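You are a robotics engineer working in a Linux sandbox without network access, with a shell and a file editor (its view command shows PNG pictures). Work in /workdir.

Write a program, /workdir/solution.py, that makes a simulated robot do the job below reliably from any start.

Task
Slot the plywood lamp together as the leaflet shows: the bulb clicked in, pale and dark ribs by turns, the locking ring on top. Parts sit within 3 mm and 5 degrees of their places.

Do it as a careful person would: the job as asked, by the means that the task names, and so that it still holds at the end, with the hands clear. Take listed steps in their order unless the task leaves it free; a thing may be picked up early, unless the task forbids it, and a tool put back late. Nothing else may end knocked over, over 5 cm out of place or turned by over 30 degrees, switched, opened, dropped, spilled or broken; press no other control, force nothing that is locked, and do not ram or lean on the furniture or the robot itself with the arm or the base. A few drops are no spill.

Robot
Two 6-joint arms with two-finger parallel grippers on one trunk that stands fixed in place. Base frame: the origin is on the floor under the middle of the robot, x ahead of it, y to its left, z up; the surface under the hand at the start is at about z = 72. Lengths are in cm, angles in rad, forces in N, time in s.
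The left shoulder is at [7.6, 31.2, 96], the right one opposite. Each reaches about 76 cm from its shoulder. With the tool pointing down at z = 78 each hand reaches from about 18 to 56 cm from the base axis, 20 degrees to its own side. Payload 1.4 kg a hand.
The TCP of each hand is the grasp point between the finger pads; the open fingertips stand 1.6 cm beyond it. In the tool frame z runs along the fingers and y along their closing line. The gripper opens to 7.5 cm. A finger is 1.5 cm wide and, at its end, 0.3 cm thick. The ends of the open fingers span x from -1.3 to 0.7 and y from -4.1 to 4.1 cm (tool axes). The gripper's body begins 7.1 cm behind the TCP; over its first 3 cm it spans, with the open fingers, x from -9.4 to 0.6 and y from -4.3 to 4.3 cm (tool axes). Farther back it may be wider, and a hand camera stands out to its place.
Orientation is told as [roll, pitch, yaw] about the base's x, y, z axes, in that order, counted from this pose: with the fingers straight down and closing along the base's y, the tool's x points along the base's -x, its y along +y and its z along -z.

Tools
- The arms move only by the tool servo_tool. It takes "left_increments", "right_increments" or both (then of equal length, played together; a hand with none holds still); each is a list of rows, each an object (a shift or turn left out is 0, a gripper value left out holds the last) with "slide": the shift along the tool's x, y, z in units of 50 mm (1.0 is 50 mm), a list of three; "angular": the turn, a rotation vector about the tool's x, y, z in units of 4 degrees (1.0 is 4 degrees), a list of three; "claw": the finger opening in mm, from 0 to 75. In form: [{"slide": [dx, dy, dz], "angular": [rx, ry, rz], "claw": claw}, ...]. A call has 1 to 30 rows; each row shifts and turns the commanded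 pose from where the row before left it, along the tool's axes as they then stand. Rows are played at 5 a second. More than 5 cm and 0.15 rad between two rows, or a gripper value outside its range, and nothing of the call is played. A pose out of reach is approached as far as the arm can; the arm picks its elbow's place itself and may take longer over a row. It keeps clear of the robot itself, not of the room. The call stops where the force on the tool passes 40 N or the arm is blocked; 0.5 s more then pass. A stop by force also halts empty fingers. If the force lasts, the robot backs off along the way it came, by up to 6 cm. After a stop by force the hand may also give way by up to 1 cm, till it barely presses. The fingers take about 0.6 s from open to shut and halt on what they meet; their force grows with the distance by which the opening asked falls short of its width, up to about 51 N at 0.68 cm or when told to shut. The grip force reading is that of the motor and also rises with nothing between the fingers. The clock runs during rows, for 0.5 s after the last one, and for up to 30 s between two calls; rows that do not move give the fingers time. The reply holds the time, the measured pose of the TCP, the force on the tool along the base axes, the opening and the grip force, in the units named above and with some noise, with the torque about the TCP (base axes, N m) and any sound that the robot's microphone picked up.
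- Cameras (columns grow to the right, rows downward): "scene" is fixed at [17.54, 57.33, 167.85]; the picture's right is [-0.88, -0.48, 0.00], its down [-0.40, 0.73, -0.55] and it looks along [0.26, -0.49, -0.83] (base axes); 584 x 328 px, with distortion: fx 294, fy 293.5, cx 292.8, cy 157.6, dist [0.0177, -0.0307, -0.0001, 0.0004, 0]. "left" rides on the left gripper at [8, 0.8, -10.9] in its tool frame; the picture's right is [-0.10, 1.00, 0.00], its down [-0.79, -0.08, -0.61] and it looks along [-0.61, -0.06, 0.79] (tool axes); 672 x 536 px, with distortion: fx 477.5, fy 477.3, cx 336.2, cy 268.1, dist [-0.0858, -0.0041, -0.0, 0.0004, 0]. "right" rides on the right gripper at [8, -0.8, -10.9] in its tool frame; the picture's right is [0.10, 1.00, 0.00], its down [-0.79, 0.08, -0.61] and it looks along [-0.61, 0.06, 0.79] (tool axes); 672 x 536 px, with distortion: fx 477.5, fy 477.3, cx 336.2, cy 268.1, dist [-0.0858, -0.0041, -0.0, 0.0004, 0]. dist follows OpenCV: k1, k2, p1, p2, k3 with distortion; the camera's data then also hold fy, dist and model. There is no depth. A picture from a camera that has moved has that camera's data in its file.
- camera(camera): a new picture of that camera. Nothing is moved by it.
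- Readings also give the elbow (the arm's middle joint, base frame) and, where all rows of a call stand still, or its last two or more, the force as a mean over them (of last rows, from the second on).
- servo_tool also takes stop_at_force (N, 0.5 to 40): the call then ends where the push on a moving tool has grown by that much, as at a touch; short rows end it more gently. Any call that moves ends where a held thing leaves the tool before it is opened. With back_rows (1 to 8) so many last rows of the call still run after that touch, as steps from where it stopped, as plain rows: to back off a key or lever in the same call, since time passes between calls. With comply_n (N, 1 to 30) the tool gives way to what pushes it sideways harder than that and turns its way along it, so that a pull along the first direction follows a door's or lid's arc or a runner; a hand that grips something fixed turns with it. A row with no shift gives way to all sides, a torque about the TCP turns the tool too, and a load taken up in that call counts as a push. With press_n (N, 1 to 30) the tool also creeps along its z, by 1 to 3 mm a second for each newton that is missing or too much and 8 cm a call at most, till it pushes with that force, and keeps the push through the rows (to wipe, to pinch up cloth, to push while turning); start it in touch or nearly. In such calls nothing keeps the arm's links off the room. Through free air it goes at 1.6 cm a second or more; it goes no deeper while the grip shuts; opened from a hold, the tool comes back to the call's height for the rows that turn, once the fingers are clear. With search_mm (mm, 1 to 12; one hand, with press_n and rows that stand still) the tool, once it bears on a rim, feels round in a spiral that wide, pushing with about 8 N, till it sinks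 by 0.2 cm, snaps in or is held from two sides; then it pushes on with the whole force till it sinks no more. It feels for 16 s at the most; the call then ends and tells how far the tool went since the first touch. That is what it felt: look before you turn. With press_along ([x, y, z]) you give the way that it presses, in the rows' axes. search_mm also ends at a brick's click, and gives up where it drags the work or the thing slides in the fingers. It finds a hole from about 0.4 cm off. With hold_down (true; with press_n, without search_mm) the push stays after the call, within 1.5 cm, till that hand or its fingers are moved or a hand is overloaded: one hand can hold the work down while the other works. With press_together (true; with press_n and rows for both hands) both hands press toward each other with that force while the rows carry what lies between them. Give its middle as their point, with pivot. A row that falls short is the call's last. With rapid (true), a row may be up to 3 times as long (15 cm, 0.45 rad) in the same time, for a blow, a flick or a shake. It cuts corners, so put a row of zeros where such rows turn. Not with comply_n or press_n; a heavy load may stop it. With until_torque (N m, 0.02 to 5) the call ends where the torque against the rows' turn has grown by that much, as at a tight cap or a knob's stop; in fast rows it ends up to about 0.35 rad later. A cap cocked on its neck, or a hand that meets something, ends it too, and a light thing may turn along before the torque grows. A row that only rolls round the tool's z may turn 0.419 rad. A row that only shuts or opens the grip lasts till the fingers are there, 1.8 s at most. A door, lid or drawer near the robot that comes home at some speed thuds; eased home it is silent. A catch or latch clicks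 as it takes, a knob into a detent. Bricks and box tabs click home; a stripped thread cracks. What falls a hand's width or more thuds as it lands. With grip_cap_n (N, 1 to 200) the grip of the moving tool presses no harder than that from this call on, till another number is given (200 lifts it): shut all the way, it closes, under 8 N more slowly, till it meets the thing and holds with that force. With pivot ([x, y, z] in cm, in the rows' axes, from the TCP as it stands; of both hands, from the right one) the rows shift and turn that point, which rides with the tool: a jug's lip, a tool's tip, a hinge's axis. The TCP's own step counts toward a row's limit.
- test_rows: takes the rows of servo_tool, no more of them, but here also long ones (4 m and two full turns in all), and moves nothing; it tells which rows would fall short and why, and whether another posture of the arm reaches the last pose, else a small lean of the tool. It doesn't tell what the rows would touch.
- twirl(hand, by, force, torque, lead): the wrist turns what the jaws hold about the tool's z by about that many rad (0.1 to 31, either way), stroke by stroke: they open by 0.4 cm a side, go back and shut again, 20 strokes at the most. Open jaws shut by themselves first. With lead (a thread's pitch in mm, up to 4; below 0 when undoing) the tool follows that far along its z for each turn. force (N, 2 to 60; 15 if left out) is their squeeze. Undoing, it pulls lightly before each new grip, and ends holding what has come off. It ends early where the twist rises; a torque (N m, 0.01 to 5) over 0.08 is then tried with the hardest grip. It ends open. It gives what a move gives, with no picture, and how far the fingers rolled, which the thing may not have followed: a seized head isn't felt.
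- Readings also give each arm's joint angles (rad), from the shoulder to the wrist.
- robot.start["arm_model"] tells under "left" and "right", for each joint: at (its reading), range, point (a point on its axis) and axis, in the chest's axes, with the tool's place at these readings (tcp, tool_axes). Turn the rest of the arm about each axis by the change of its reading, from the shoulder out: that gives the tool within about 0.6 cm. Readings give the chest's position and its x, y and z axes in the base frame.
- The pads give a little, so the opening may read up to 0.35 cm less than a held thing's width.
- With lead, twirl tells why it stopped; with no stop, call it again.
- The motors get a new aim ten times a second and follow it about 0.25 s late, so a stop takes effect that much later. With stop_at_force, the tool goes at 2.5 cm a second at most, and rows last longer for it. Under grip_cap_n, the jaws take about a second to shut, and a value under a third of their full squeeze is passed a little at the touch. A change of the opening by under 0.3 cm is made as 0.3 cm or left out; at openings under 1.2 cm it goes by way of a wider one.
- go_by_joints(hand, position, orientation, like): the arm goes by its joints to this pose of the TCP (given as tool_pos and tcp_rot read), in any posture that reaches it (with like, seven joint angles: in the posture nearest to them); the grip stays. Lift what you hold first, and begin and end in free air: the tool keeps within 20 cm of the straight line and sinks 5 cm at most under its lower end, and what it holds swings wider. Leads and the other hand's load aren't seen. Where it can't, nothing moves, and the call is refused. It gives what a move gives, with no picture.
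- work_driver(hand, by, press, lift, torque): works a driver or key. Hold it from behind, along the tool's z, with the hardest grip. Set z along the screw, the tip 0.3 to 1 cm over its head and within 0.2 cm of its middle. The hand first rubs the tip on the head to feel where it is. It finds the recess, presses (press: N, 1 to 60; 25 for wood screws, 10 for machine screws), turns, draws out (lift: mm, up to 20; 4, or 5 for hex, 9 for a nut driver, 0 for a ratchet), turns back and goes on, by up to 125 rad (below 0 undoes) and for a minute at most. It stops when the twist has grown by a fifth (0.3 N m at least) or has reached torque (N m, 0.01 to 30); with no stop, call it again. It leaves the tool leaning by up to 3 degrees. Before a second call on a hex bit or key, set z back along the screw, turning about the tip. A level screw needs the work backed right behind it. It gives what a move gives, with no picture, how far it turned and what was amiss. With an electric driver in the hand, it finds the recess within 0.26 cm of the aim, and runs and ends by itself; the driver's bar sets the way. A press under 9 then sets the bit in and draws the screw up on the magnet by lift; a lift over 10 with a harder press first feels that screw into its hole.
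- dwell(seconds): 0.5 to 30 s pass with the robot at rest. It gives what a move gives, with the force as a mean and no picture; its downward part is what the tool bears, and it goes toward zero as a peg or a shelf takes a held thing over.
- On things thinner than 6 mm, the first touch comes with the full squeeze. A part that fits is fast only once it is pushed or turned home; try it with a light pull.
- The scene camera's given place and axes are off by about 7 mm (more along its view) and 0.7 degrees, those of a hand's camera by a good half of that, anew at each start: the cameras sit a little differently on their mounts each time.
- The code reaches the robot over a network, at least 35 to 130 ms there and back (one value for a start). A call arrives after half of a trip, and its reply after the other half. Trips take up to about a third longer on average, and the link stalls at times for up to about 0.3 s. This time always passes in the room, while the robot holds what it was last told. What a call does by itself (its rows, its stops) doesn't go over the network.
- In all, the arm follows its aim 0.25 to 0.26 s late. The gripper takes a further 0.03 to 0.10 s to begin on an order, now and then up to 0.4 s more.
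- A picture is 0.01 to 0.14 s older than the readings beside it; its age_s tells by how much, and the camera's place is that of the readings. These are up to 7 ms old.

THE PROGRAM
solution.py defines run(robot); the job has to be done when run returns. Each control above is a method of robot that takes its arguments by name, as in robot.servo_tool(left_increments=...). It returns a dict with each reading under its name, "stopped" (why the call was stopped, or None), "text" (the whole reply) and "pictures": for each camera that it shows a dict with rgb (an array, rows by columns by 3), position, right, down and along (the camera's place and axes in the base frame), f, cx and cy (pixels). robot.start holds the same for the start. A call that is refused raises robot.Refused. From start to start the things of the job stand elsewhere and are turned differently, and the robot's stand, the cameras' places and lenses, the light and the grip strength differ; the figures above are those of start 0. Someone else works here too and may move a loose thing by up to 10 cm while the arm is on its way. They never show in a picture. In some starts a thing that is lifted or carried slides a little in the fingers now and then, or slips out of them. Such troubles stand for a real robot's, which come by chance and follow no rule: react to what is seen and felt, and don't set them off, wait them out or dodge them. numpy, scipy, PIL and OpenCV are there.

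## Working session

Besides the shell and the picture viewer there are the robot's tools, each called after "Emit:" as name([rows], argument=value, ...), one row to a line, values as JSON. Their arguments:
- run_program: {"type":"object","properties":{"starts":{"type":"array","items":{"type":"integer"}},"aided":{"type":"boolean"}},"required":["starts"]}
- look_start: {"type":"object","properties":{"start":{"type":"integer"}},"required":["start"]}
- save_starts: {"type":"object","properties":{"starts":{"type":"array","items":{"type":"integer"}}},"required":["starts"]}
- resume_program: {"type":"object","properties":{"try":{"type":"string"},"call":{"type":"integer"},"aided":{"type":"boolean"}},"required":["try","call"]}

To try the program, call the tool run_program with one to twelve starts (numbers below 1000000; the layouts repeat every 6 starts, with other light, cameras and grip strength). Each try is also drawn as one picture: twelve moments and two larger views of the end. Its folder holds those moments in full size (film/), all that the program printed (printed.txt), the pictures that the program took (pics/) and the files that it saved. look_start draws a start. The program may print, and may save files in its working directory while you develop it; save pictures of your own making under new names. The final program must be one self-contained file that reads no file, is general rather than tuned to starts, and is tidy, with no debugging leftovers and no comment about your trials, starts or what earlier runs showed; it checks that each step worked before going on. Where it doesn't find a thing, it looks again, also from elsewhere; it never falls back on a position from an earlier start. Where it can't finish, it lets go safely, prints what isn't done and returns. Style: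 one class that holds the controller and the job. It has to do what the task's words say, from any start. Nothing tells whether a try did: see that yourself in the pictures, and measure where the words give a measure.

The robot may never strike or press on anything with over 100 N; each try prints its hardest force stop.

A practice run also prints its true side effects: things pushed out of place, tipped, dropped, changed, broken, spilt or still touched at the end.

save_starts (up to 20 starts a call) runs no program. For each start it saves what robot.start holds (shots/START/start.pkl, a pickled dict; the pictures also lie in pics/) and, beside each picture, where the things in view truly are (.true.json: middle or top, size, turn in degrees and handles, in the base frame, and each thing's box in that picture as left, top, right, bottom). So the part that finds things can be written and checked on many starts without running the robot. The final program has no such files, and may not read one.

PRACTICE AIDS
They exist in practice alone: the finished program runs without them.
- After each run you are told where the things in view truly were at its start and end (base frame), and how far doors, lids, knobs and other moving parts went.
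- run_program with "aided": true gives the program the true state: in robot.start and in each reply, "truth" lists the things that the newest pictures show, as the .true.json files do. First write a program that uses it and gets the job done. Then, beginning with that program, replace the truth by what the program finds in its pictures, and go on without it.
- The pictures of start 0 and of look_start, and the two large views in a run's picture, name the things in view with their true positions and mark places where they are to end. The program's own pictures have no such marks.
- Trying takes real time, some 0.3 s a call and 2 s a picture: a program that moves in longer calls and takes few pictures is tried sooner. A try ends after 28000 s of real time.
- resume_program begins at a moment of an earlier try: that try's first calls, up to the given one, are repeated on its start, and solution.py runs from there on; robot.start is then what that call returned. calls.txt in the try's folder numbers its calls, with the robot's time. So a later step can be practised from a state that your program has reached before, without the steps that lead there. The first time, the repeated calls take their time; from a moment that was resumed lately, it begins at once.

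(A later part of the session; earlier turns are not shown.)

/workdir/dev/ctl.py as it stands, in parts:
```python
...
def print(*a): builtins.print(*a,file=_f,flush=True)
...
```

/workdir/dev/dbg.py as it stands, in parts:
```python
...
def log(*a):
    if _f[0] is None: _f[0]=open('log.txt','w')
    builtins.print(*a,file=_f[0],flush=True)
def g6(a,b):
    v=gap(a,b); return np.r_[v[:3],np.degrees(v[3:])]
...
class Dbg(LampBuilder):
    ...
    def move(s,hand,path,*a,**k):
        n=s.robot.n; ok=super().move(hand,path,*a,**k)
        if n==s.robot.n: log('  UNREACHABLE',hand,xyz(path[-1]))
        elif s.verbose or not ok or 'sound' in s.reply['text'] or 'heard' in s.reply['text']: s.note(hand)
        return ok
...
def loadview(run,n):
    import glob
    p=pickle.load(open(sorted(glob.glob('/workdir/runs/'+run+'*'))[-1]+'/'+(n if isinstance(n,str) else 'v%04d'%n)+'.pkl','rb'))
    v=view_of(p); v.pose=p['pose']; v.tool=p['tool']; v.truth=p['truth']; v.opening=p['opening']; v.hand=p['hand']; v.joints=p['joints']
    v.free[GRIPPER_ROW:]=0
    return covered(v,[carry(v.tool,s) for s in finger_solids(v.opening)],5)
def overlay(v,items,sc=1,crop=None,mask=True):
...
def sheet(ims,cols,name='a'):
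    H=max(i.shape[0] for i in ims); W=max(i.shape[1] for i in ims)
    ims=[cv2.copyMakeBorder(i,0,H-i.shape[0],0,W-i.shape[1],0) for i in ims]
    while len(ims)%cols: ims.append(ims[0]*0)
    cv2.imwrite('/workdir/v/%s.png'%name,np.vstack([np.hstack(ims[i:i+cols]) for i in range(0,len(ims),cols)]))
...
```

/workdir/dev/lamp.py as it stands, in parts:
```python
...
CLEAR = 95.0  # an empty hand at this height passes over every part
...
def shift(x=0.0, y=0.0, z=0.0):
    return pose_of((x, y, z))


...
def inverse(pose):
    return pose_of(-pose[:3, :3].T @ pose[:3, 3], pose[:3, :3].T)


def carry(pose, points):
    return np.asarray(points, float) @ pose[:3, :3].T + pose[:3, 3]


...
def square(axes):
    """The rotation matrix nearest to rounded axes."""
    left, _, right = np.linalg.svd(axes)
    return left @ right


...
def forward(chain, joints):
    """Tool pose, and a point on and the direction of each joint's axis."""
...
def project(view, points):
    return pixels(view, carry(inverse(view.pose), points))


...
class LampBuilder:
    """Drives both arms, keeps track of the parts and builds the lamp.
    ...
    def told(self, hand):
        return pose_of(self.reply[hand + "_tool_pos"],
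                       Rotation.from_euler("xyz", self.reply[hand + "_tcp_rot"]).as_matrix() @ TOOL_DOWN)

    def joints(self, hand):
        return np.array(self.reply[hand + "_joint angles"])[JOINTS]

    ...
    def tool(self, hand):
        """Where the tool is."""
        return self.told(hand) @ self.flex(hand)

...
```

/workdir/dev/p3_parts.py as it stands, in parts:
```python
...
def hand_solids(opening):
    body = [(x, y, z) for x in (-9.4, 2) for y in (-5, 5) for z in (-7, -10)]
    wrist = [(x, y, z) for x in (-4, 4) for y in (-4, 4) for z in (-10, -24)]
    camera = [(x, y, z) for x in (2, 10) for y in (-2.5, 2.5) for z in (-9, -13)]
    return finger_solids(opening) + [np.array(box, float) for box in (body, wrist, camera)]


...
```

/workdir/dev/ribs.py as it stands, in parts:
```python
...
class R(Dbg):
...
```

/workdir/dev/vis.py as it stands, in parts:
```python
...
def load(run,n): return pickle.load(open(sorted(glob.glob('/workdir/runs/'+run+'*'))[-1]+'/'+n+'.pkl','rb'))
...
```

```bash
cd /workdir && cut -c1-150 runs/016_start0/log.txt | sed -E 's/ +/ /g'
```

```text
 measure rib 164 [-0.01 -0.02 -0. 0.06 0. 0.28] 106 0.62 in foot [ -2.09 1.28 2.55 150.17 0.4 ]
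===== 0 0
 measure rib 170 [-0.03 0.03 -0.03 0.05 -0.02 -0.23] 102 0.53 in foot [ -0.21 -0.17 2.18 149.5 0.11]
 > stage [ 0.17 -0. 1.52 -0.02 -0.41 0.02]
 > touch [ 0.08 -0.01 1.08 -0.08 -0.14 -0.01]
 > touch2 [0.5, -0.6, -0.9] [ 0.1 -0. 0.59 -0.1 -0.02 -0. ]
RESULT 0.91
 > lifted [ 0.49 -0.1 2.06 -0.2 -0.67 0.05]
===== 0 0.1
 measure rib 179 [0.06 0.06 0.03 0.11 0.11 0.15] 97 0.52 in foot [ -0.34 0.43 1.94 150.3 0.65]
 > stage [-0.28 0.2 1.87 0.02 0.43 -0.15]
 > touch [0. 0.24 1.36 0.31 0.16 0.09]
 > touch2 [-0.4, 1.4, 4.8] [0.02 0.17 1.33 0.11 0.15 0.29]
 > sweep 0.7 [0.04 0.44 1.32 0.38 0.19 0.18]
 > sweep -0.7 [-0.05 0.02 1.32 -0. 0.43 0.6 ]
 > sweep 1.4 [ 0.02 0.92 1.35 0.82 0.35 -0.32]
 > sweep -1.4 [-0.13 0.05 1.31 0.14 0.51 0.72]
 > sweep 2 [-0.02 1.57 1.4 1.76 0.55 -0.6 ]
 > sweep -2 [-0.03 -0.37 1.19 0.09 0.31 0.92]
RESULT 0.31
 > lifted [ 0.39 -0.27 2.03 0.26 -0.53 0.63]
===== 0 -0.1
 measure rib 194 [-0.04 0.07 0.05 -0.02 -0.22 -0.73] 104 0.56 in foot [ -0.26 0.29 2.03 149.76 0.79]
 > stage [-0.06 -0.1 1.64 -0.03 0.11 0.17]
 > touch [ 0.06 -0.14 1.42 -0.1 0.08 0.02]
 > touch2 [-1.7, 0.8, 4.4] [ 0.04 -0.15 1.39 -0.13 0.32 0.02]
 > sweep 0.7 [ 0.05 0.09 1.43 -0.14 0.33 -0.21]
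 > sweep -0.7 [-0.06 -0.31 1.43 -0.44 0.57 0.18]
 > sweep 1.4 [ 0.11 0.45 1.3 0.51 0.3 -0.45]
 > sweep -1.4 [ 0.09 -0.18 0.95 0.21 -0.07 -0.14]
RESULT 0.55
 > lifted [ 0.5 -0.23 2.06 0.37 -0.74 -0.15]
===== 0 0.2
 measure rib 207 [ 0.01 0.1 -0.04 -0.31 0.15 -0.72] 112 0.6 in foot [ -0.41 0.3 1.92 149.11 0.58]
 > stage [-0.04 0.26 1.67 0.05 0.12 -0. ]
 > touch [ 0.14 0.23 1.13 -0.11 0.04 -0.07]
 > touch2 [0.9, -0.6, 2.1] [ 0.15 0.14 0.73 0.03 -0.1 0.04]
RESULT 0.77
 > lifted [ 0.41 0.04 2.11 -0.07 -0.53 0.09]
===== 0 -0.2
 measure rib 216 [-0.01 0.03 0.04 -0.28 -0.26 -0.45] 118 0.63 in foot [ -0.34 0.18 2.1 149.66 0.89]
 > stage [-0.18 -0.21 1.76 0.34 0.3 -0.11]
 > touch [-0.11 -0.1 1.45 0.16 0.39 -0.12]
 > touch2 [-1.5, 0.3, 5.0] [-0.12 -0.14 1.44 0.16 0.39 -0.12]
 > sweep 0.7 [-0.11 0.06 1.44 0.19 0.27 -0.41]
 > sweep -0.7 [-0.18 -0.33 1.42 -0.21 0.45 0.01]
 > sweep 1.4 [-0.01 0.42 1.37 0.83 0.27 -0.59]
 > sweep -1.4 [ 0.1 -0.21 0.97 0.2 -0.04 -0.47]
RESULT 0.53
 > lifted [ 0.59 -0.16 2.08 0.31 -0.82 -0.46]
===== 0 0.3
 measure rib 229 [-0.02 0.06 0.04 0.04 0.35 -0.13] 123 0.65 in foot [ -0.41 0.38 2. 149.44 0.61]
 > stage [-0.13 0.39 1.79 -0. 0.23 -0.05]
 > touch [-0.11 0.37 1.43 0.19 0.55 0.1 ]
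 > touch2 [-0.8, 1.0, 3.7] [-0.11 0.37 1.4 0.19 0.55 -0.01]
 > sweep 0.7 [-0.09 0.55 1.41 0.01 0.56 0.14]
 > sweep -0.7 [-0.18 0.18 1.42 -0.22 0.79 0.34]
 > sweep 1.4 [-0.17 0.81 1.44 0.41 0.67 -0.03]
 > sweep -1.4 [-0.29 -0.22 1.38 -0.35 0.63 0.62]
 > sweep 2 [-0.17 0.57 1.42 -0.01 0.72 0.08]
 > sweep -2 [-0.34 -0.32 1.38 -0.5 0.83 0.51]
RESULT 0.12
 > lifted [ 0.1 -0.36 2.04 -0.57 0.14 0.62]
===== 0 -0.3
 measure rib 244 [ 0.01 -0.04 -0.09 -0.07 -0.08 -0.02] 104 0.63 in foot [ 0.06 0.38 1.99 150.5 0.6 ]
 > stage [-0.03 -0.34 1.7 0.03 -0.11 0.13]
 > touch [-0.11 -0.27 1.36 0.02 0.32 -0.32]
 > touch2 [-0.3, 0.7, 2.3] [-0.09 -0.26 1.33 -0.03 0.38 -0.28]
 > sweep 0.7 [-0.06 -0.07 1.35 -0.03 0.38 -0.46]
 > sweep -0.7 [-0.18 -0.47 1.34 -0.18 0.58 -0.17]
 > sweep 1.4 [-0.02 0.44 1.25 0.52 0.28 -1.08]
 > sweep -1.4 [-0.08 -0.13 1.2 0.18 0.2 -0.72]
 > sweep 2 [ 0. 0.5 1.19 0.57 0.19 -0.89]
 > sweep -2 [-0.05 -0.26 1.16 0.19 0.47 -0.65]
RESULT 0.34
 > lifted [ 0.45 -0.26 2.08 0.15 -0.21 -0.69]
===== 0.2 0
 measure rib 259 [-0. 0.02 -0.04 0.13 -0.17 0.02] 119 0.64 in foot [ -0.3 0.39 2.01 149.37 0.43]
 > stage [-0.13 0.11 1.85 0. 0.72 0.35]
 > touch [0.19 0.07 1.23 0.21 0.26 0.01]
 > touch2 [0.0, 1.1, 1.8] [ 0.13 0.08 1.08 0.2 0.37 -0.05]
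 > sweep 0.7 [ 0.14 0.34 0.97 0.48 0.44 -0.56]
RESULT 0.52
 > lifted [ 0.57 -0.01 2.12 0.2 -0.22 -0.18]
===== -0.2 0
 measure rib 269 [ 0.02 0.06 0.11 -0.14 0.02 0.01] 124 0.67 in foot [ -0.46 0.33 2.2 149.94 0.19]
 > stage [-0.32 0.03 1.65 0.14 -0.08 -0.22]
 > touch [-0.34 0.07 1.39 0.19 0.44 -0.17]
 > touch2 [0.0, -0.3, 3.8] [-0.34 0.13 1.36 0.17 0.55 -0.35]
 > sweep 0.7 [-0.33 0.34 1.39 0.34 0.47 -0.4 ]
 > sweep -0.7 [-0.39 -0.03 1.39 0.04 0.54 -0.12]
 > sweep 1.4 [-0.33 0.46 1.42 0.43 0.63 -0.35]
 > sweep -1.4 [-0.51 -0.41 1.43 -0.22 0.67 0.29]
 > sweep 2 [-0.34 0.54 1.42 0.37 0.5 -0.44]
 > sweep -2 [-0.63 -1.04 1.42 -1.05 1.07 0.99]
RESULT 0.09
 > lifted [-0.13 -1. 2.09 -1.07 0.37 0.73]
===== 0.35 0
 measure rib 284 [-0.01 -0.05 -0.08 -0.06 0.12 -0.1 ] 106 0.64 in foot [ 0.65 0.85 2.08 150.56 1.16]
 > stage [ 0.4 0.06 1.76 -0.07 0.12 0.06]
 > touch [ 0.31 0.03 1.36 -0.05 0.05 0.01]
 > touch2 [-0.6, -0.1, 3.0] [ 0.29 0.02 1.34 0.03 0.12 -0.02]
 > sweep 0.7 [ 0.3 0.36 1.35 0.52 0.14 -0.27]
 > sweep -0.7 [ 0.18 -0.14 1.26 -0.02 0.44 -0.02]
 > sweep 1.4 [ 0.18 0.43 1.23 0.25 0.46 -0.25]
 > sweep -1.4 [ 0.08 -0.17 1.18 -0.03 0.55 0.09]
 > sweep 2 [ 0.16 0.49 1.2 0.19 0.39 -0.39]
 > sweep -2 [ 0.1 -0.22 1.06 0.12 0.44 -0.03]
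RESULT 0.44
 > lifted [ 0.53 -0.28 2.16 0.18 -0.25 -0.09]
===== -0.35 0
 measure rib 299 [-0.02 0. 0.11 0.12 -0. 0.04] 114 0.61 in foot [ -0.38 0.43 2.22 149.87 0.39]
 > stage [-0.41 -0.03 1.69 -0.02 0.04 0.14]
 > touch [-0.37 0.02 1.44 -0.04 0.24 -0.2 ]
 > touch2 [-0.7, 1.3, 4.2] [-0.37 -0.09 1.41 -0.1 0.12 -0.06]
 > sweep 0.7 [-0.36 0.22 1.46 0.08 0.26 -0.32]
 > sweep -0.7 [-0.41 -0.11 1.42 -0.28 0.2 -0.08]
 > sweep 1.4 [-0.34 0.54 1.45 0.25 0.37 -0.36]
 > sweep -1.4 [-0.55 -0.53 1.45 -0.59 0.43 0.25]
 > sweep 2 [-0.43 0.6 1.44 0.32 0.49 -0.44]
 > sweep -2 [-0.67 -0.65 1.45 -0.69 0.91 0.23]
RESULT 0.06
 > lifted [-0.04 -0.69 2.05 -0.84 0.2 0.09]
===== 0.2 0.2
 measure rib 314 [ 0.02 0.03 -0.1 0.02 0.01 -0.04] 130 0.69 in foot [ 0.4 0.63 1.97 150.07 0.85]
 > stage [-0.17 0.36 1.83 0.33 0.75 0.26]
 > touch [ 0.25 0.13 1.27 -0.1 -0.05 -0.19]
 > touch2 [-1.1, 1.2, 1.1] [ 0.16 0.12 1.15 -0.16 0.34 -0.25]
 > sweep 0.7 [ 0.17 0.32 1.11 -0.13 0.17 -0.59]
 > sweep -0.7 [ 0.12 -0.08 0.82 -0.21 0.19 -0.29]
RESULT 0.68
 > lifted [ 0.68 -0.15 1.99 -0.33 -0.65 -0.54]
===== -0.2 -0.2
 measure rib 325 [-0.05 -0.03 0.04 -0.04 0.14 0.08] 100 0.6 in foot [ -0.47 0.4 1.94 149.58 0.6 ]
 > stage [-0.26 -0.12 1.82 0.13 -0.01 0.02]
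 > touch [-0.2 -0.08 1.36 0.1 0.17 0.08]
 > touch2 [1.9, -0.9, 3.1] [-0.21 -0.03 1.35 0.06 0.4 0.07]
 > sweep 0.7 [-0.23 0.04 1.33 0.14 0.41 -0.01]
 > sweep -0.7 [-0.31 -0.33 1.32 -0.08 0.54 0.24]
 > sweep 1.4 [-0.26 0.44 1.3 0.66 0.73 -0.23]
 > sweep -1.4 [-0.46 -0.35 1.31 0.13 0.79 0.34]
 > sweep 2 [-0.31 0.49 1.33 0.57 0.73 -0.21]
 > sweep -2 [-0.62 -1.08 1.33 -0.82 1.2 0.76]
RESULT 0.19
 > lifted [ 0.07 -1.11 1.87 -0.98 0.37 0.59]
 TRUE [('pale ', [37.6, 0.5, 84.3], 150.0, 1), ('lamp ', [43.8, -4.6, 73.2], -92.0, 0), ('notch', [43.9, -3.9, 90.1], -36.0, 3)]
```

```bash
cd /workdir; cat > solution.py <<'E'
import sys; sys.path.insert(0,'/workdir/dev')
from ribs import *
def run(robot):
    c=R(robot,'015_start0/rib1'); h='left'; held=c.held; c.verbose=False
    ch=c.chain[h]; base=shift(-1,1,3)@c.tool(h); rng=np.random.default_rng(0)
    c.move(h,[base],1,rest=1)
    def jgap(a,b):
        p,pts,ax=forward(ch,c.joints(h)); J=np.c_[np.cross(ax,p[:3,3]-pts),ax].T
        return np.linalg.solve(J,(gap(a,b).reshape(2,3)@a[:3,:3].T).ravel())
    def bent(dq): q=c.joints(h); return forward(ch,q+dq)[0]@inverse(forward(ch,q)[0])
    data=[]
    moves=[(0,0,1.5),(0,0,-1),(0,0,-.5),(0,0,-.3),(0,.15,-.2),(0,-.15,-.2),(.15,0,0),(-.15,0,0),(0,0,1),(1,0,0),(0,1,0),(-1,0,0),(0,-1,0),(0,0,-.3)]
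    for gain in (0,.7,1.0):
        band=gain*np.radians([.3,.6,.55,1.0,.55,.35]); goal=base; errs=[]
        c.move(h,[base],1,rest=1)
        for m in moves:
            goal=shift(*m)@goal; now=c.tool(h); q0=c.joints(h)
            dq=jgap(now,goal); ff=bent(band*np.clip(dq/np.radians(.08),-1,1))
            c.move(h,[ff@now,ff@goal],.4,3,rest=1)
            e=g6(goal@held@shift(6.9,0,-1.5),c.tool(h)@held@shift(6.9,0,-1.5)); errs.append(e)
            log(gain,m,'err',e,'want',np.degrees(dq),'moved',np.degrees(c.joints(h)-q0),'lag',np.degrees(jgap(c.told(h),c.command[h])))
        log('RMS',gain,np.sqrt(np.mean(np.square(errs),0)))
E
```

```text
(no output)
```

Emit:
resume_program(try="015_start0", call=162, aided=true)

```text
start 0: the program ran to its end; ended at 308 s after 46 calls; force stops 0; side effects: sl pale5 is still touched; picture: runs/017_start0/film.png
truly, at the start (base frame, cm): lamp foot middle [43.8, -4.6, 73.2], turned -92.0 degrees; diffuser tube middle [62.9, -6.5, 80.0], turned -101.0 degrees; notched wheel middle [36.1, -30.0, 73.7], turned -76.0 degrees; pale rib middle [56.8, 34.2, 81.9], turned 167.0 degrees; pale rib middle [56.0, 30.7, 81.9], turned 167.0 degrees; pale rib middle [55.1, 27.2, 81.9], turned 167.0 degrees; pale rib middle [54.3, 23.7, 81.9], turned 167.0 degrees; pale rib middle [53.5, 20.2, 81.9], turned 167.0 degrees; pale rib middle [52.7, 16.7, 81.9], turned 167.0 degrees; dark rib middle [51.6, -22.4, 81.9], turned -172.0 degrees; dark rib middle [52.1, -25.9, 81.9], turned -172.0 degrees; dark rib middle [52.7, -29.5, 81.9], turned -172.0 degrees; dark rib middle [53.2, -33.1, 81.9], turned -172.0 degrees; dark rib middle [53.7, -36.6, 81.9], turned -172.0 degrees; dark rib middle [54.2, -40.2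, 81.9], turned -172.0 degrees; locking ring middle [34.5, 20.8, 73.3], turned -83.0 degrees
truly, at the end (base frame, cm): lamp foot middle [43.8, -4.6, 73.2], turned -92.0 degrees; diffuser tube middle [43.7, -4.6, 81.0], turned -81.0 degrees; notched wheel middle [43.7, -4.7, 89.9], turned -32.0 degrees; pale rib middle [56.8, 34.2, 81.9], turned 166.0 degrees; pale rib middle [55.9, 30.7, 81.9], turned 166.0 degrees; pale rib middle [55.0, 27.2, 81.9], turned 166.0 degrees; pale rib middle [54.2, 23.7, 81.9], turned 166.0 degrees; pale rib middle [53.4, 20.6, 82.0], turned 166.0 degrees; pale rib middle [33.8, 2.1, 87.7], turned 147.0 degrees; dark rib middle [51.6, -22.4, 81.9], turned -172.0 degrees; dark rib middle [52.1, -25.9, 81.9], turned -172.0 degrees; dark rib middle [52.7, -29.5, 81.9], turned -172.0 degrees; dark rib middle [53.2, -33.1, 81.9], turned -172.0 degrees; dark rib middle [53.7, -36.6, 81.9], turned -172.0 degrees; dark rib middle [54.2, -40.2, 81.9], turned -172.0 degrees; locking ring middle [34.5, 20.8, 73.3], turned -83.0 degrees
```

```bash
cd /workdir && cat runs/017_start0/log.txt | sed -E 's/ +/ /g; s/0\./\./g'
```

```text
0 (0, 0, 1.5) err [ .3 -.13 -.48 -.17 -.78 -.15] want [ .19 -2.84 -1.58 4.22 .33 .15] moved [ . -2.23 -1.49 4.24 . . ] lag [ .18 -.52 -.17 -.08 .28 .18]
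0 (0, 0, -1) err [ .16 -. -.08 -.01 -.47 -.07] want [ .18 1.05 1.01 -2.83 .28 .19] moved [ .11 1.2 .8 -2.23 . .11] lag [ .05 -.05 .19 -.6 .18 -.01]
0 (0, 0, -.5) err [-.07 -.03 .04 .16 -.11 .07] want [ .05 .78 .75 -1.99 .18 -.02] moved [-.23 .8 .52 -1.72 -.11 . ] lag [ .22 -.07 .27 -.26 .24 -.03]
0 (0, 0, -.3) err [ .06 -.05 .08 .16 -.11 .07] want [ .21 .43 .59 -1.08 .23 -.04] moved [ .11 .11 .57 -.69 . . ] lag [ .17 .25 .02 -.33 .2 -.06]
0 (0, .15, -.2) err [ .08 -.02 .1 .18 -.23 .07] want [-.02 .37 .49 -.95 .06 -.2 ] moved [-.17 .11 .29 -.4 . . ] lag [ .15 .28 .17 -.63 .22 -.12]
0 (0, -.15, -.2) err [ .16 -.07 -.01 .15 -.34 -. ] want [ .34 .86 .11 -1.13 .36 .02] moved [ .06 .69 .11 -.57 . . ] lag [ .22 .22 -. -.5 .33 -.01]
0 (.15, 0, 0) err [ .29 -.09 -.15 .01 -.53 .16] want [-.01 .43 -.22 -.52 .16 -.18] moved [-.06 .29 -.11 . . . ] lag [ .05 .09 -.12 -.52 .05 -.2 ]
0 (-.15, 0, 0) err [ .06 -.06 -.06 .09 -.23 .04] want [ .28 -.08 .09 -.52 .19 -.04] moved [ .06 . . -.23 . . ] lag [ .19 -.03 .06 -.22 .22 -. ]
0 (0, 0, 1) err [ .25 -.1 -.56 -.12 -.88 .04] want [ .18 -1.81 -.95 2.56 .21 -.01] moved [ .11 -.97 -.86 2.52 . . ] lag [ .13 -.86 .05 -.08 .17 -.04]
0 (1, 0, 0) err [ .13 -.07 -.04 -.07 -.26 .36] want [-1.36 .51 -1.42 -.13 -.91 -1.09] moved [-1.26 .4 -1.49 .17 -.52 -.8 ] lag [-.07 .05 .06 -.45 -.29 -.32]
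0 (0, 1, 0) err [ .23 .02 -.38 -.17 -.91 .45] want [-1.4 -1.41 1.75 -.77 -1.27 -1.22] moved [-1.15 -.74 1.26 -.06 -.69 -.69] lag [-.26 -.72 .49 -.81 -.43 -.58]
0 (-1, 0, 0) err [ .2 -.1 -.31 -.12 -.58 .15] want [ 1.14 -2.06 1.96 -.77 .54 .44] moved [ 1.15 -1.66 1.89 -.4 .57 .57] lag [ .06 -.4 .02 -.22 -.03 -.11]
0 (0, -1, 0) err [ .29 -.15 -.09 .06 -.25 -.03] want [ 1.43 1.17 -1.68 .04 .95 .86] moved [ 1.15 .8 -1.2 .29 .52 .8 ] lag [ .22 .41 -.52 -.08 .27 .09]
0 (0, 0, -.3) err [ .32 -.07 -.15 . -.53 -.06] want [ .23 .92 -.18 -.95 .28 .09] moved [ .23 .8 . -.52 .11 .11] lag [ .08 .17 -.2 -.47 .22 -.01]
RMS 0 [.21 .08 .25 .12 .52 .18]
.7 (0, 0, 1.5) err [ .25 -.05 -.13 -.51 -.4 -.05] want [ .09 -2.38 -1.81 3.67 .22 -.01] moved [ .29 -2.35 -1.78 4.24 .69 -.11] lag [-.1 -.4 -.4 .17 -.05 .04]
.7 (0, 0, -1) err [ .16 .03 -.3 .08 -.21 .1 ] want [-.31 1.53 1.22 -3.27 -.45 .08] moved [-.17 1.83 1.43 -3.61 -.52 .4 ] lag [-.27 .16 -.01 -.26 -.39 .02]
.7 (0, 0, -.5) err [ .15 -.12 -.26 .1 -.34 .27] want [-.08 .55 .17 -.93 -.03 -.23] moved [-.34 .92 .34 -1.2 -.06 -.17] lag [-.02 .17 .18 -.59 -.06 -.45]
.7 (0, 0, -.3) err [ .09 -.04 -.21 -.23 -.07 .2 ] want [ .18 .28 .09 -.69 .07 -.21] moved [ .4 .46 .34 -.92 .57 .06] lag [ .01 .14 .16 -.37 -.07 -.39]
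.7 (0, .15, -.2) err [ . -.02 -.02 .04 -.13 .07] want [-.39 -.14 .23 -.25 -.56 -.27] moved [-.4 -.06 .06 -.11 -.57 -.29] lag [-.13 -.5 .53 -.92 -.3 -.33]
.7 (0, -.15, -.2) err [ .34 -.09 -.4 -.11 -.45 .24] want [ .26 .52 .07 -.69 .19 .07] moved [ .4 .74 .63 -.97 .46 .4 ] lag [ .11 .16 -.18 -.41 .17 -.03]
.7 (.15, 0, 0) err [ .2 .01 -.09 -. -.42 -.01] want [-.33 -.05 -.75 .28 -.38 -.42] moved [-.4 -.06 -.92 .92 -.57 -.4 ] lag [-.25 -.21 -.31 .15 -.3 -.37]
.7 (-.15, 0, 0) err [-.02 -.02 -.02 -.18 .28 .28] want [ .18 -.16 .27 -.52 .22 .05] moved [ .4 -.11 .63 -1.03 .69 .29] lag [-.05 -.43 .12 -.25 -.17 -.07]
.7 (0, 0, 1) err [ .24 -.15 -.19 -.21 -.5 .07] want [-.26 -1.81 -1.26 3.25 -.58 -.19] moved [-.17 -1.78 -1.09 3.5 -.4 -.29] lag [-.13 -.47 -.45 .27 -.39 -.24]
.7 (1, 0, 0) err [-.24 .01 .1 .04 .6 .2 ] want [-1.41 1.32 -1.51 -.49 -1.11 -1. ] moved [-1.38 1.38 -1.43 -1.09 -.8 -.86] lag [-.24 .36 -.57 .1 -.63 -.34]
.7 (0, 1, 0) err [ .66 -.28 -.39 -.53 -.88 .24] want [-1.37 -1.53 1.54 .45 -1.24 -.99] moved [-1.2 -1.78 2.29 .69 -.8 -1.03] lag [-.35 -.21 -.26 .12 -.83 -.35]
.7 (-1, 0, 0) err [-.05 -.05 .02 -.08 .37 .32] want [ 1.33 -1.14 .86 -.58 .58 .97] moved [ 1.49 -1.2 1.03 -.8 1.2 1.32] lag [ .09 -.34 .05 -.14 -.03 .04]
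.7 (0, -1, 0) err [ .3 -.24 -.32 -.18 -.47 .32] want [ 1.24 1.63 -2.02 .83 .56 .76] moved [ .97 1.66 -1.6 .8 .52 .8 ] lag [ .32 .33 -.79 .7 .19 .15]
.7 (0, 0, -.3) err [-.19 .19 .07 .21 .28 -.36] want [ .14 .42 -.09 -.86 -.15 -.11] moved [ .23 .63 -.29 -1.09 -.4 -.29] lag [ .18 .25 -.27 -.31 -.05 -.11]
RMS .7 [.26 .13 .22 .24 .43 .22]
1.0 (0, 0, 1.5) err [ .28 -.1 -.05 -.48 -.38 .25] want [ .23 -2.72 -1.83 4.45 .22 .05] moved [ .52 -2.81 -1.89 5.21 .8 .29] lag [-.03 -.33 -.59 .25 -.11 .04]
1.0 (0, 0, -1) err [ .18 -.13 -.33 -.09 -.37 .07] want [-.34 1.75 1.21 -3.49 -.66 -.16] moved [-.4 2.12 1.55 -3.9 -.69 -.29] lag [-.16 .3 .24 -.8 -.47 -.34]
1.0 (0, 0, -.5) err [ .25 -. -.32 -.09 -.37 -.16] want [ .12 .52 .26 -1.16 .05 .02] moved [ .23 .69 .46 -1.2 .06 . ] lag [ .23 .38 .17 -.75 .44 .17]
1.0 (0, 0, -.3) err [-.27 -.14 -.04 -.01 .48 .71] want [-.06 .29 -.04 -.63 .09 .06] moved [-.23 .69 . -1.43 .52 .4 ] lag [-.21 .22 -.39 -.1 -.05 -.13]
1.0 (0, .15, -.2) err [ .98 -.35 -.58 -.57 -1.4 .01] want [-.18 -.26 .36 .28 -.75 -.51] moved [ . -.52 1.43 1.03 -.52 -.46] lag [-.32 -.35 -.28 .05 -.63 -.32]
1.0 (0, -.15, -.2) err [-.39 .17 .19 .24 .51 .3 ] want [ .18 .93 -.93 -1.46 .03 .22] moved [ .29 1.09 -1.55 -1.6 .34 .57] lag [ .14 .31 -.14 -.63 -.08 -.04]
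1.0 (.15, 0, 0) err [ .73 -.28 -.39 -.11 -1.3 -.02] want [-.38 -.08 .21 .35 -.44 -.52] moved [-.69 -.29 .74 1.38 -.8 -.57] lag [ .04 -.33 .18 -.2 -.07 -.31]
1.0 (-.15, 0, 0) err [-.4 .16 .19 -.09 .58 .21] want [ .56 .11 -.19 -1.17 .6 .23] moved [ .8 .29 -.74 -1.49 1.09 .29] lag [-.06 .28 -.11 -.62 -.04 .12]
1.0 (0, 0, 1) err [ .22 -.07 .05 -.29 -.41 -.25] want [-.34 -2.1 -.53 3.12 -.58 -.19] moved [-.29 -2.29 -.69 4.01 -.63 -.4 ] lag [-.32 -.25 -.42 .07 -.48 -.12]
1.0 (1, 0, 0) err [-.42 .08 .21 .37 .38 .04] want [-1.5 1.7 -1.28 -1. -1.02 -.76] moved [-1.72 1.83 -1.78 -1.2 -1.26 -.8 ] lag [-.02 .33 -.05 -.78 -.19 -.36]
1.0 (0, 1, 0) err [-.16 -.03 .13 .36 .6 -.21] want [-1.07 -1.77 2.26 -.14 -.65 -.94] moved [-1.38 -2.01 2.81 -1.09 -1.09 -1.2 ] lag [ .04 -.29 .06 -.13 -.01 -.12]
1.0 (-1, 0, 0) err [ .77 -.24 -.43 -.42 -1.12 .54] want [ 1.8 -1.21 1.07 .93 1.62 1.21] moved [ 2.12 -1.2 1.49 2.01 2.18 1.89] lag [ .1 -.36 -. .06 -.06 -.08]
1.0 (0, -1, 0) err [-.53 .07 .12 .08 .73 .59] want [ 1.14 1.84 -2.23 -.74 .37 .49] moved [ 1.09 2.29 -2.69 -1.43 .69 .8 ] lag [ .11 -.02 -.2 -.08 -.08 -.11]
1.0 (0, 0, -.3) err [ .4 -.11 -.15 .15 -.65 -.18] want [-.16 -.1 .71 .04 -.64 -.41] moved [-.4 -.52 .97 .63 -1.09 -.57] lag [ . -.26 .27 -.08 .04 -.26]
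RMS 1.0 [.49 .17 .27 .29 .75 .33]
```

```bash
cd /workdir
cat runs/011_start0/solution.py 2>/dev/null | head -50; ls runs/011_start0 | head -40; cat > /tmp/a.py <<'E'
import sys; sys.path.insert(0,'/workdir/dev')
from dbg import *
st=pickle.load(open('/workdir/runs/015_start0/rib1done.state','rb'))
def boxes(im,v,tool,sc):
    im=cv2.rotate(im,cv2.ROTATE_180)
    for s in hand_solids(.4):
        h=cv2.convexHull((project(v,carry(tool,s))*sc).astype(np.int32)); cv2.polylines(im,[h],True,(0,255,0),1)
    return cv2.rotate(im,cv2.ROTATE_180)
ims=[]
v=loadview('015',170); t=loadview('015',169).tool; v.rgb=255*(v.rgb/255)**.5
ims.append(boxes(overlay(v,[],sc=2,mask=False),v,t,2)[100:900,:800])
v=loadview('015','s2'); c=LampBuilder.__new__(LampBuilder); c.__dict__.update(st); v.rgb=255*(v.rgb/255)**.5
ims.append(boxes(overlay(v,[],sc=2,mask=False),v,c.tool('left'),2)[100:900,:800])
sheet(ims,2)
ch=c.chain['left']; print(carry(inverse(ch.tool),ch.points))
E
python3 /tmp/a.py; ls runs/015_start0/film
```

```text
import sys; sys.path.insert(0,'/workdir/dev')
from dbg import *
def spiral(turns,top):
    t=np.arange(1,8*turns+1); return [top*(k/len(t))*heading(45*k) for k in t]
def run(robot):
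    c=Dbg(robot,'007_start0/cal'); c.verbose=False
    views=replaced('007')[1]
    for kind in(BULB,TUBE,WHEEL,RING):
        t=time.time(); c.last_seen[kind.name]=c.survey(kind,views); log(kind.name,xyz(c.last_seen[kind.name]),time.time()-t)
    h='right'; c.verbose=True
    G=tool_at((0,0,3.2),0,10)
    held=c.pick(h,BULB,lambda p:c.facing(h,p)@G,4.5,2.8,10,28)
    held=held@spin(c.shoulder_bearing(h,c.tool(h))-bearing((c.tool(h)@held)[:2,0])); log('held',g6(inverse(G),held))
    c.look(h,'b0')
    c.move(h,[shift(z=5)@c.aim(h)],step=1.5)
    seat=c.facing(h,c.foot)
    c.move(h,[seat@shift(z=2)@inverse(held)],rest=1)
    c.post_watch('left',125)
    v=c.look(h,'b1'); r=c.locate(v,bulb_outline,v.tool@held,(.2,.03,.5,.5,.5,.01),0.6); held=inverse(v.tool)@r.pose
    seat=c.facing(h,c.see_foot(v,[carry(r.pose,BULB.solids[0])]))
    log('own',g6(seat,r.pose)); rel,r=c.watch(h,BULB,held); log('watch',g6(seat,c.foot@rel))
    c.mark('bulb')
    goal=seat@shift(z=PIN_TOP)@inverse(held)
    c.approach(h,[shift(z=z)@goal for z in(1.3,.7,.3)])
    tip=carry(seat,[0,0,PIN_TOP])
    def where(s=''): log('   >',s,g6(seat,c.tool(h)@held))
    where(); c.seek(h,goal,tip,2.5,[[0*EX]],.3); where('down')
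    c.verbose=False
    sp=spiral(3,1.5)
    for k in range(0,24,2):
        if c.seek(h,goal,tip,2.5,[sp[k:k+2]],.3): where('in'); break
        where(k)
    c.verbose=True; c.mark('bulb2')
    for f in(5,10,15,20,26):
        now=c.tool(h)@held; g=seat@shift(z=(inverse(seat)@now)[2,3])@inverse(held)
        c.move(h,[c.pushing(h,g,tip,-f*EZ)],step=.6,twist=2,rest=2); where(f)
    g=c.tool(h); c.move(h,[g],step=1,twist=3,rest=1); where('relaxed')
    c.grip(h,4); c.move(h,[shift(z=5)@g],step=1); c.look(h,'b2'); c.look('left','b3')
    c.built.append((BULB,shift(z=-1.4))); c.mark('bulbdone')
b0.pkl
b1.pkl
b2.pkl
b3.pkl
bulb.state
bulb2.state
bulbdone.state
calls.txt
film
film.png
log.txt
pics
printed.txt
solution.py
v0034.pkl
v0036.pkl
v0039.pkl
v0048.pkl
[[ 25.66 -23.58   2.94]
 [ 24.09 -22.27  -1.12]
 [ 15.66 -15.25 -25.14]
 [ -4.32   0.11 -24.03]
 [ -7.53   2.41 -16.63]
 [ -4.4    0.   -13.1 ]]
00_212s.png
01_212s.png
02_223s.png
03_223s.png
04_236s.png
05_236s.png
06_249s.png
07_249s.png
08_264s.png
09_264s.png
10_275s.png
11_275s.png
```

View /workdir/v/a.png

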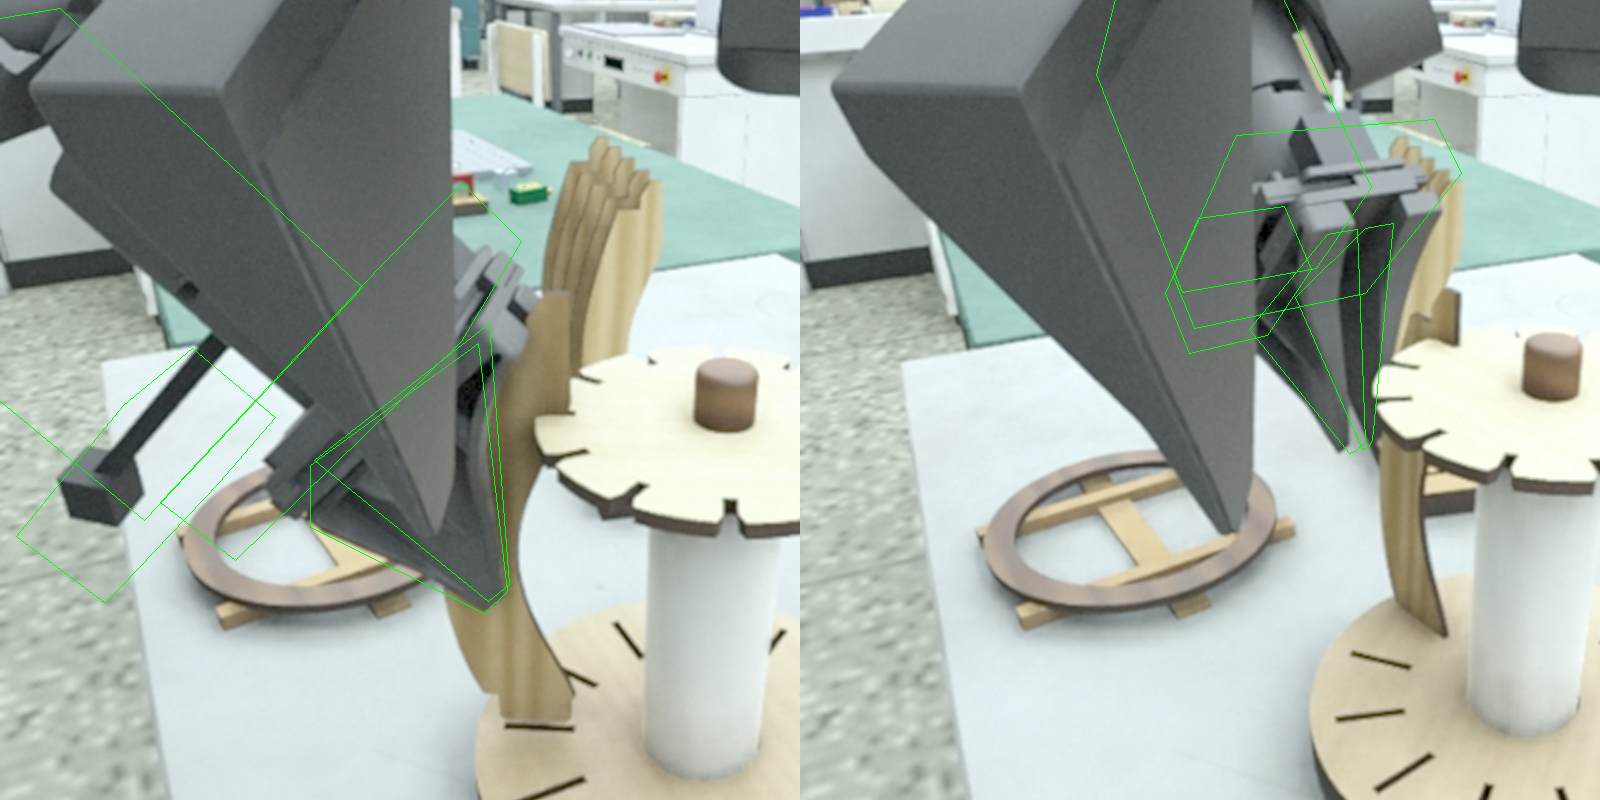

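View /workdir/runs/015_start0/film.png

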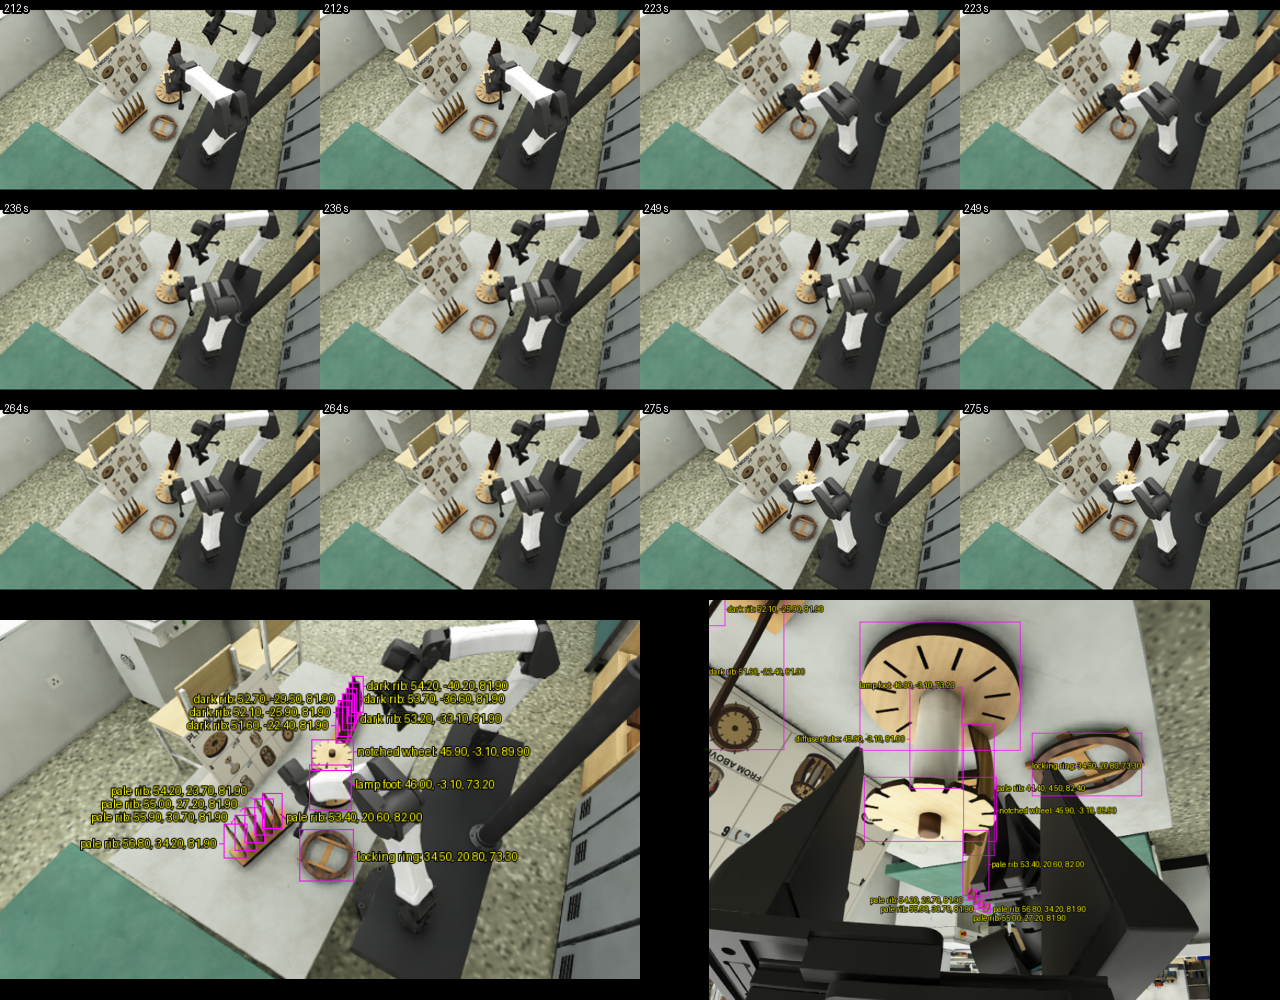

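```bash
cd /workdir && grep -v locate runs/011_start0/log.txt | cut -c1-170 | sed -E 's/ +/ /g' | tail -42; grep -E ">|measure|True" runs/012_start0/log.txt | cut -c1-150 | sed -E 's/ +/ /g'; cp -r dev /tmp/dev_old
```

```text
 37 r at [ 30.41 -11.46 76.32] lag [ 0.07 0.08 0.29 0.19 -0.21 -0.26] F [-0.2, 0.7, 0.5] w 4.5 
 38 r at [ 30.32 -11.53 75. ] lag [-0.09 -0.02 0.24 -0.08 0.02 -0.03] F [1.2, 2.0, -0.7] w 4.5 
 40 r at [ 30.51 -11.32 75.08] lag [ 0.03 0.02 0.04 -0.11 0. 0.16] F [-1.6, -0.1, -0.7] w 4.5 
 41 r at [ 30.51 -11.33 75.08] lag [ 0.07 0.02 0.08 -0.21 0.01 0.32] F [0.6, 0.1, 0.1] w 4.5 
 42 grip r at [ 30.5 -11.3 75.07] lag [ 0.06 0.05 0.07 -0.18 -0.04 0.03] F [-0.4, -0.1, -0.4] w 2.66 
held [-0.04 -0.01 -0.03 0.09 -0.01 0.16]
 44 r at [ 30.4 -11.39 79.74] lag [-0.04 -0.03 -0.26 -0.38 0.42 0.05] F [0.6, -1.1, -1.7] w 2.66 
 45 r at [43.32 -4.05 79.63] lag [-0.19 0.16 0. 0.28 -0.21 0.19] F [-3.0, -1.9, 0.2] w 2.66 
 46 l at [32.95 10.04 97.79] lag [-0.09 0.27 -0.17 0.18 0.3 0.45] F [0.4, 1.2, -0.3] w 7.51 
own [ 0.32 -0.14 2.05 -0.11 -0. 0.19]
watch [-0.44 0.58 2.16 -0.29 -0.63 0.15]
MARK bulb call 49
 50 r at [43.07 -4.02 78.74] lag [ 0.03 0.07 0.26 -0.13 -0.01 0.03] F [-0.1, 0.6, 1.9] w 2.66 
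 51 r at [43.09 -4.09 77.96] lag [ 0.08 0.08 0.35 0. -0.19 0.02] F [-0.3, -0.5, 0.5] w 2.66 
 52 r at [42.97 -4.03 77.44] lag [ 0.01 0.15 0.31 0.13 -0.38 0.07] F [3.5, 2.4, -1.1] w 2.66 
 > [-0.01 0.1 -0.13 0. -0.22 0.05]
 53 r at [42.88 -4.25 76.91] lag [ 0.31 0.31 0.93 0.46 -0.83 0.06] F [-1.4, 0.1, 2.6] w 2.66 
 > down [-0.26 -0.03 -0.67 0.01 0.68 -0.01]
 > 0 [-0.26 -0.03 -0.67 0.01 0.68 -0.01]
 > 2 [-0.26 -0.01 -0.67 0.01 0.85 -0.01]
 > 4 [-0.25 -0.1 -0.67 0. 0.73 -0.24]
 > 6 [-0.24 -0.11 -0.67 -0.11 0.85 -0.26]
 > 8 [-0.16 0.12 -0.67 0.18 0.74 0.02]
 > 10 [-0.19 0.15 -0.68 0.18 0.4 -0.04]
 > 12 [-0.22 -0.14 -0.68 -0.11 0.4 -0.14]
 > in [ 0.23 -0.4 -0.78 -0.39 0.07 -0.14]
MARK bulb2 call 62
 63 r at [43.31 -4. 76.14] lag [ 1.16 0.72 0.82 1.42 -2.36 0. ] F [1.8, 0.6, 3.8] w 2.66 
 > 5 [ 0.29 -0.09 -1.44 -0.22 -0.33 0.01]
 64 r at [43.23 -3.98 76. ] lag [ 2.07 1.39 2.74 2.81 -4.26 0.02] F [-0.5, -2.2, 9.5] w 2.66 
 > 10 [ 0.23 -0.02 -1.58 -0.11 -0.22 0.03]
 65 r at [43.28 -3.97 75.81] lag [ 3.13 2.1 4.05 4.36 -6.51 -0.05] F [2.7, 0.4, 14.8] w 2.66 ['heard: snap']
 > 15 [ 0.29 -0.04 -1.77 -0.11 -0.51 -0.03]
 66 r at [43.25 -3.99 75.73] lag [ 4.19 2.82 5.45 5.68 -8.42 -0.05] F [0.3, -0.2, 18.8] w 2.66 
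 > 20 [ 0.25 -0.04 -1.85 -0.11 -0.34 -0.03]
 67 r at [43.12 -4.07 75.55] lag [ 5.35 3.62 6.83 7.1 -10.46 -0.07] F [-0.8, -0.6, 24.8] w 2.66 
 > 26 [ 0.07 -0.03 -2.03 -0.11 0.06 -0.03]
 68 r at [43.37 -3.95 76.02] lag [ 0.25 0.12 0.46 0.6 -0.91 -0.11] F [-2.6, -2.5, -0.8] w 2.66 
 > relaxed [ 0.41 -0.07 -1.56 -0.12 -1.02 -0.14]
 69 grip r at [43.4 -3.96 75.89] lag [ 0.28 0.11 0.33 0.54 -0.81 -0.11] F [-1.6, -1.2, -0.2] w 3.98 
 70 r at [43.09 -4.17 80.11] lag [-0.03 -0.1 -0.45 -0.23 0.34 -0.11] F [-0.4, -1.6, 0.3] w 3.98 
MARK bulbdone call 73
 locate <lambda> 95 r 1.2 [ 0.01 -0.04 -0.11 -0.09 0.54 -0. ] 225 1.0
 measure tube 95 [-0.36 0. 0.01 -0.43 -0.74 -0. ] 42 0.86 in foot [-0.39 -0.48 20.23 31.4 1.09]
 locate <lambda> 97 r 1.2 [ 0. 0.02 -0.09 -0.12 0.53 0.02] 216 1.0
 measure tube 97 [-0.01 -0.17 -0.02 0.45 -0.08 0. ] 37 0.82 in foot [-0.12 -0.31 17.42 31.61 0.83]
 > [ 0.05 -0. 0.5 -0.08 -0.11 -0.13]
 > [-0.05 -0.09 -0.58 -0.15 0.01 0.19]
True
 > end [-0.05 -0.09 -0.58 -0.15 0.01 0.19]
 > press [-0.25 -0.03 -1.39 -0.15 0.4 0.25]
 > press [-0.1 -0.1 -1.58 -0.15 0.12 0.19]
 > press [-0.07 -0.07 -1.59 -0.15 0.01 0.3 ]
 locate <lambda> 125 r 1.2 [-0. 0. -0.09 -0.12 0.53 0.01] 209 1.0
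 measure wheel 125 [-0.11 0.1 0.07 -0. 0.3 -0.43] 140 0.99 in foot [ 0.13 -0.37 19.27 58.92 0.09]
```

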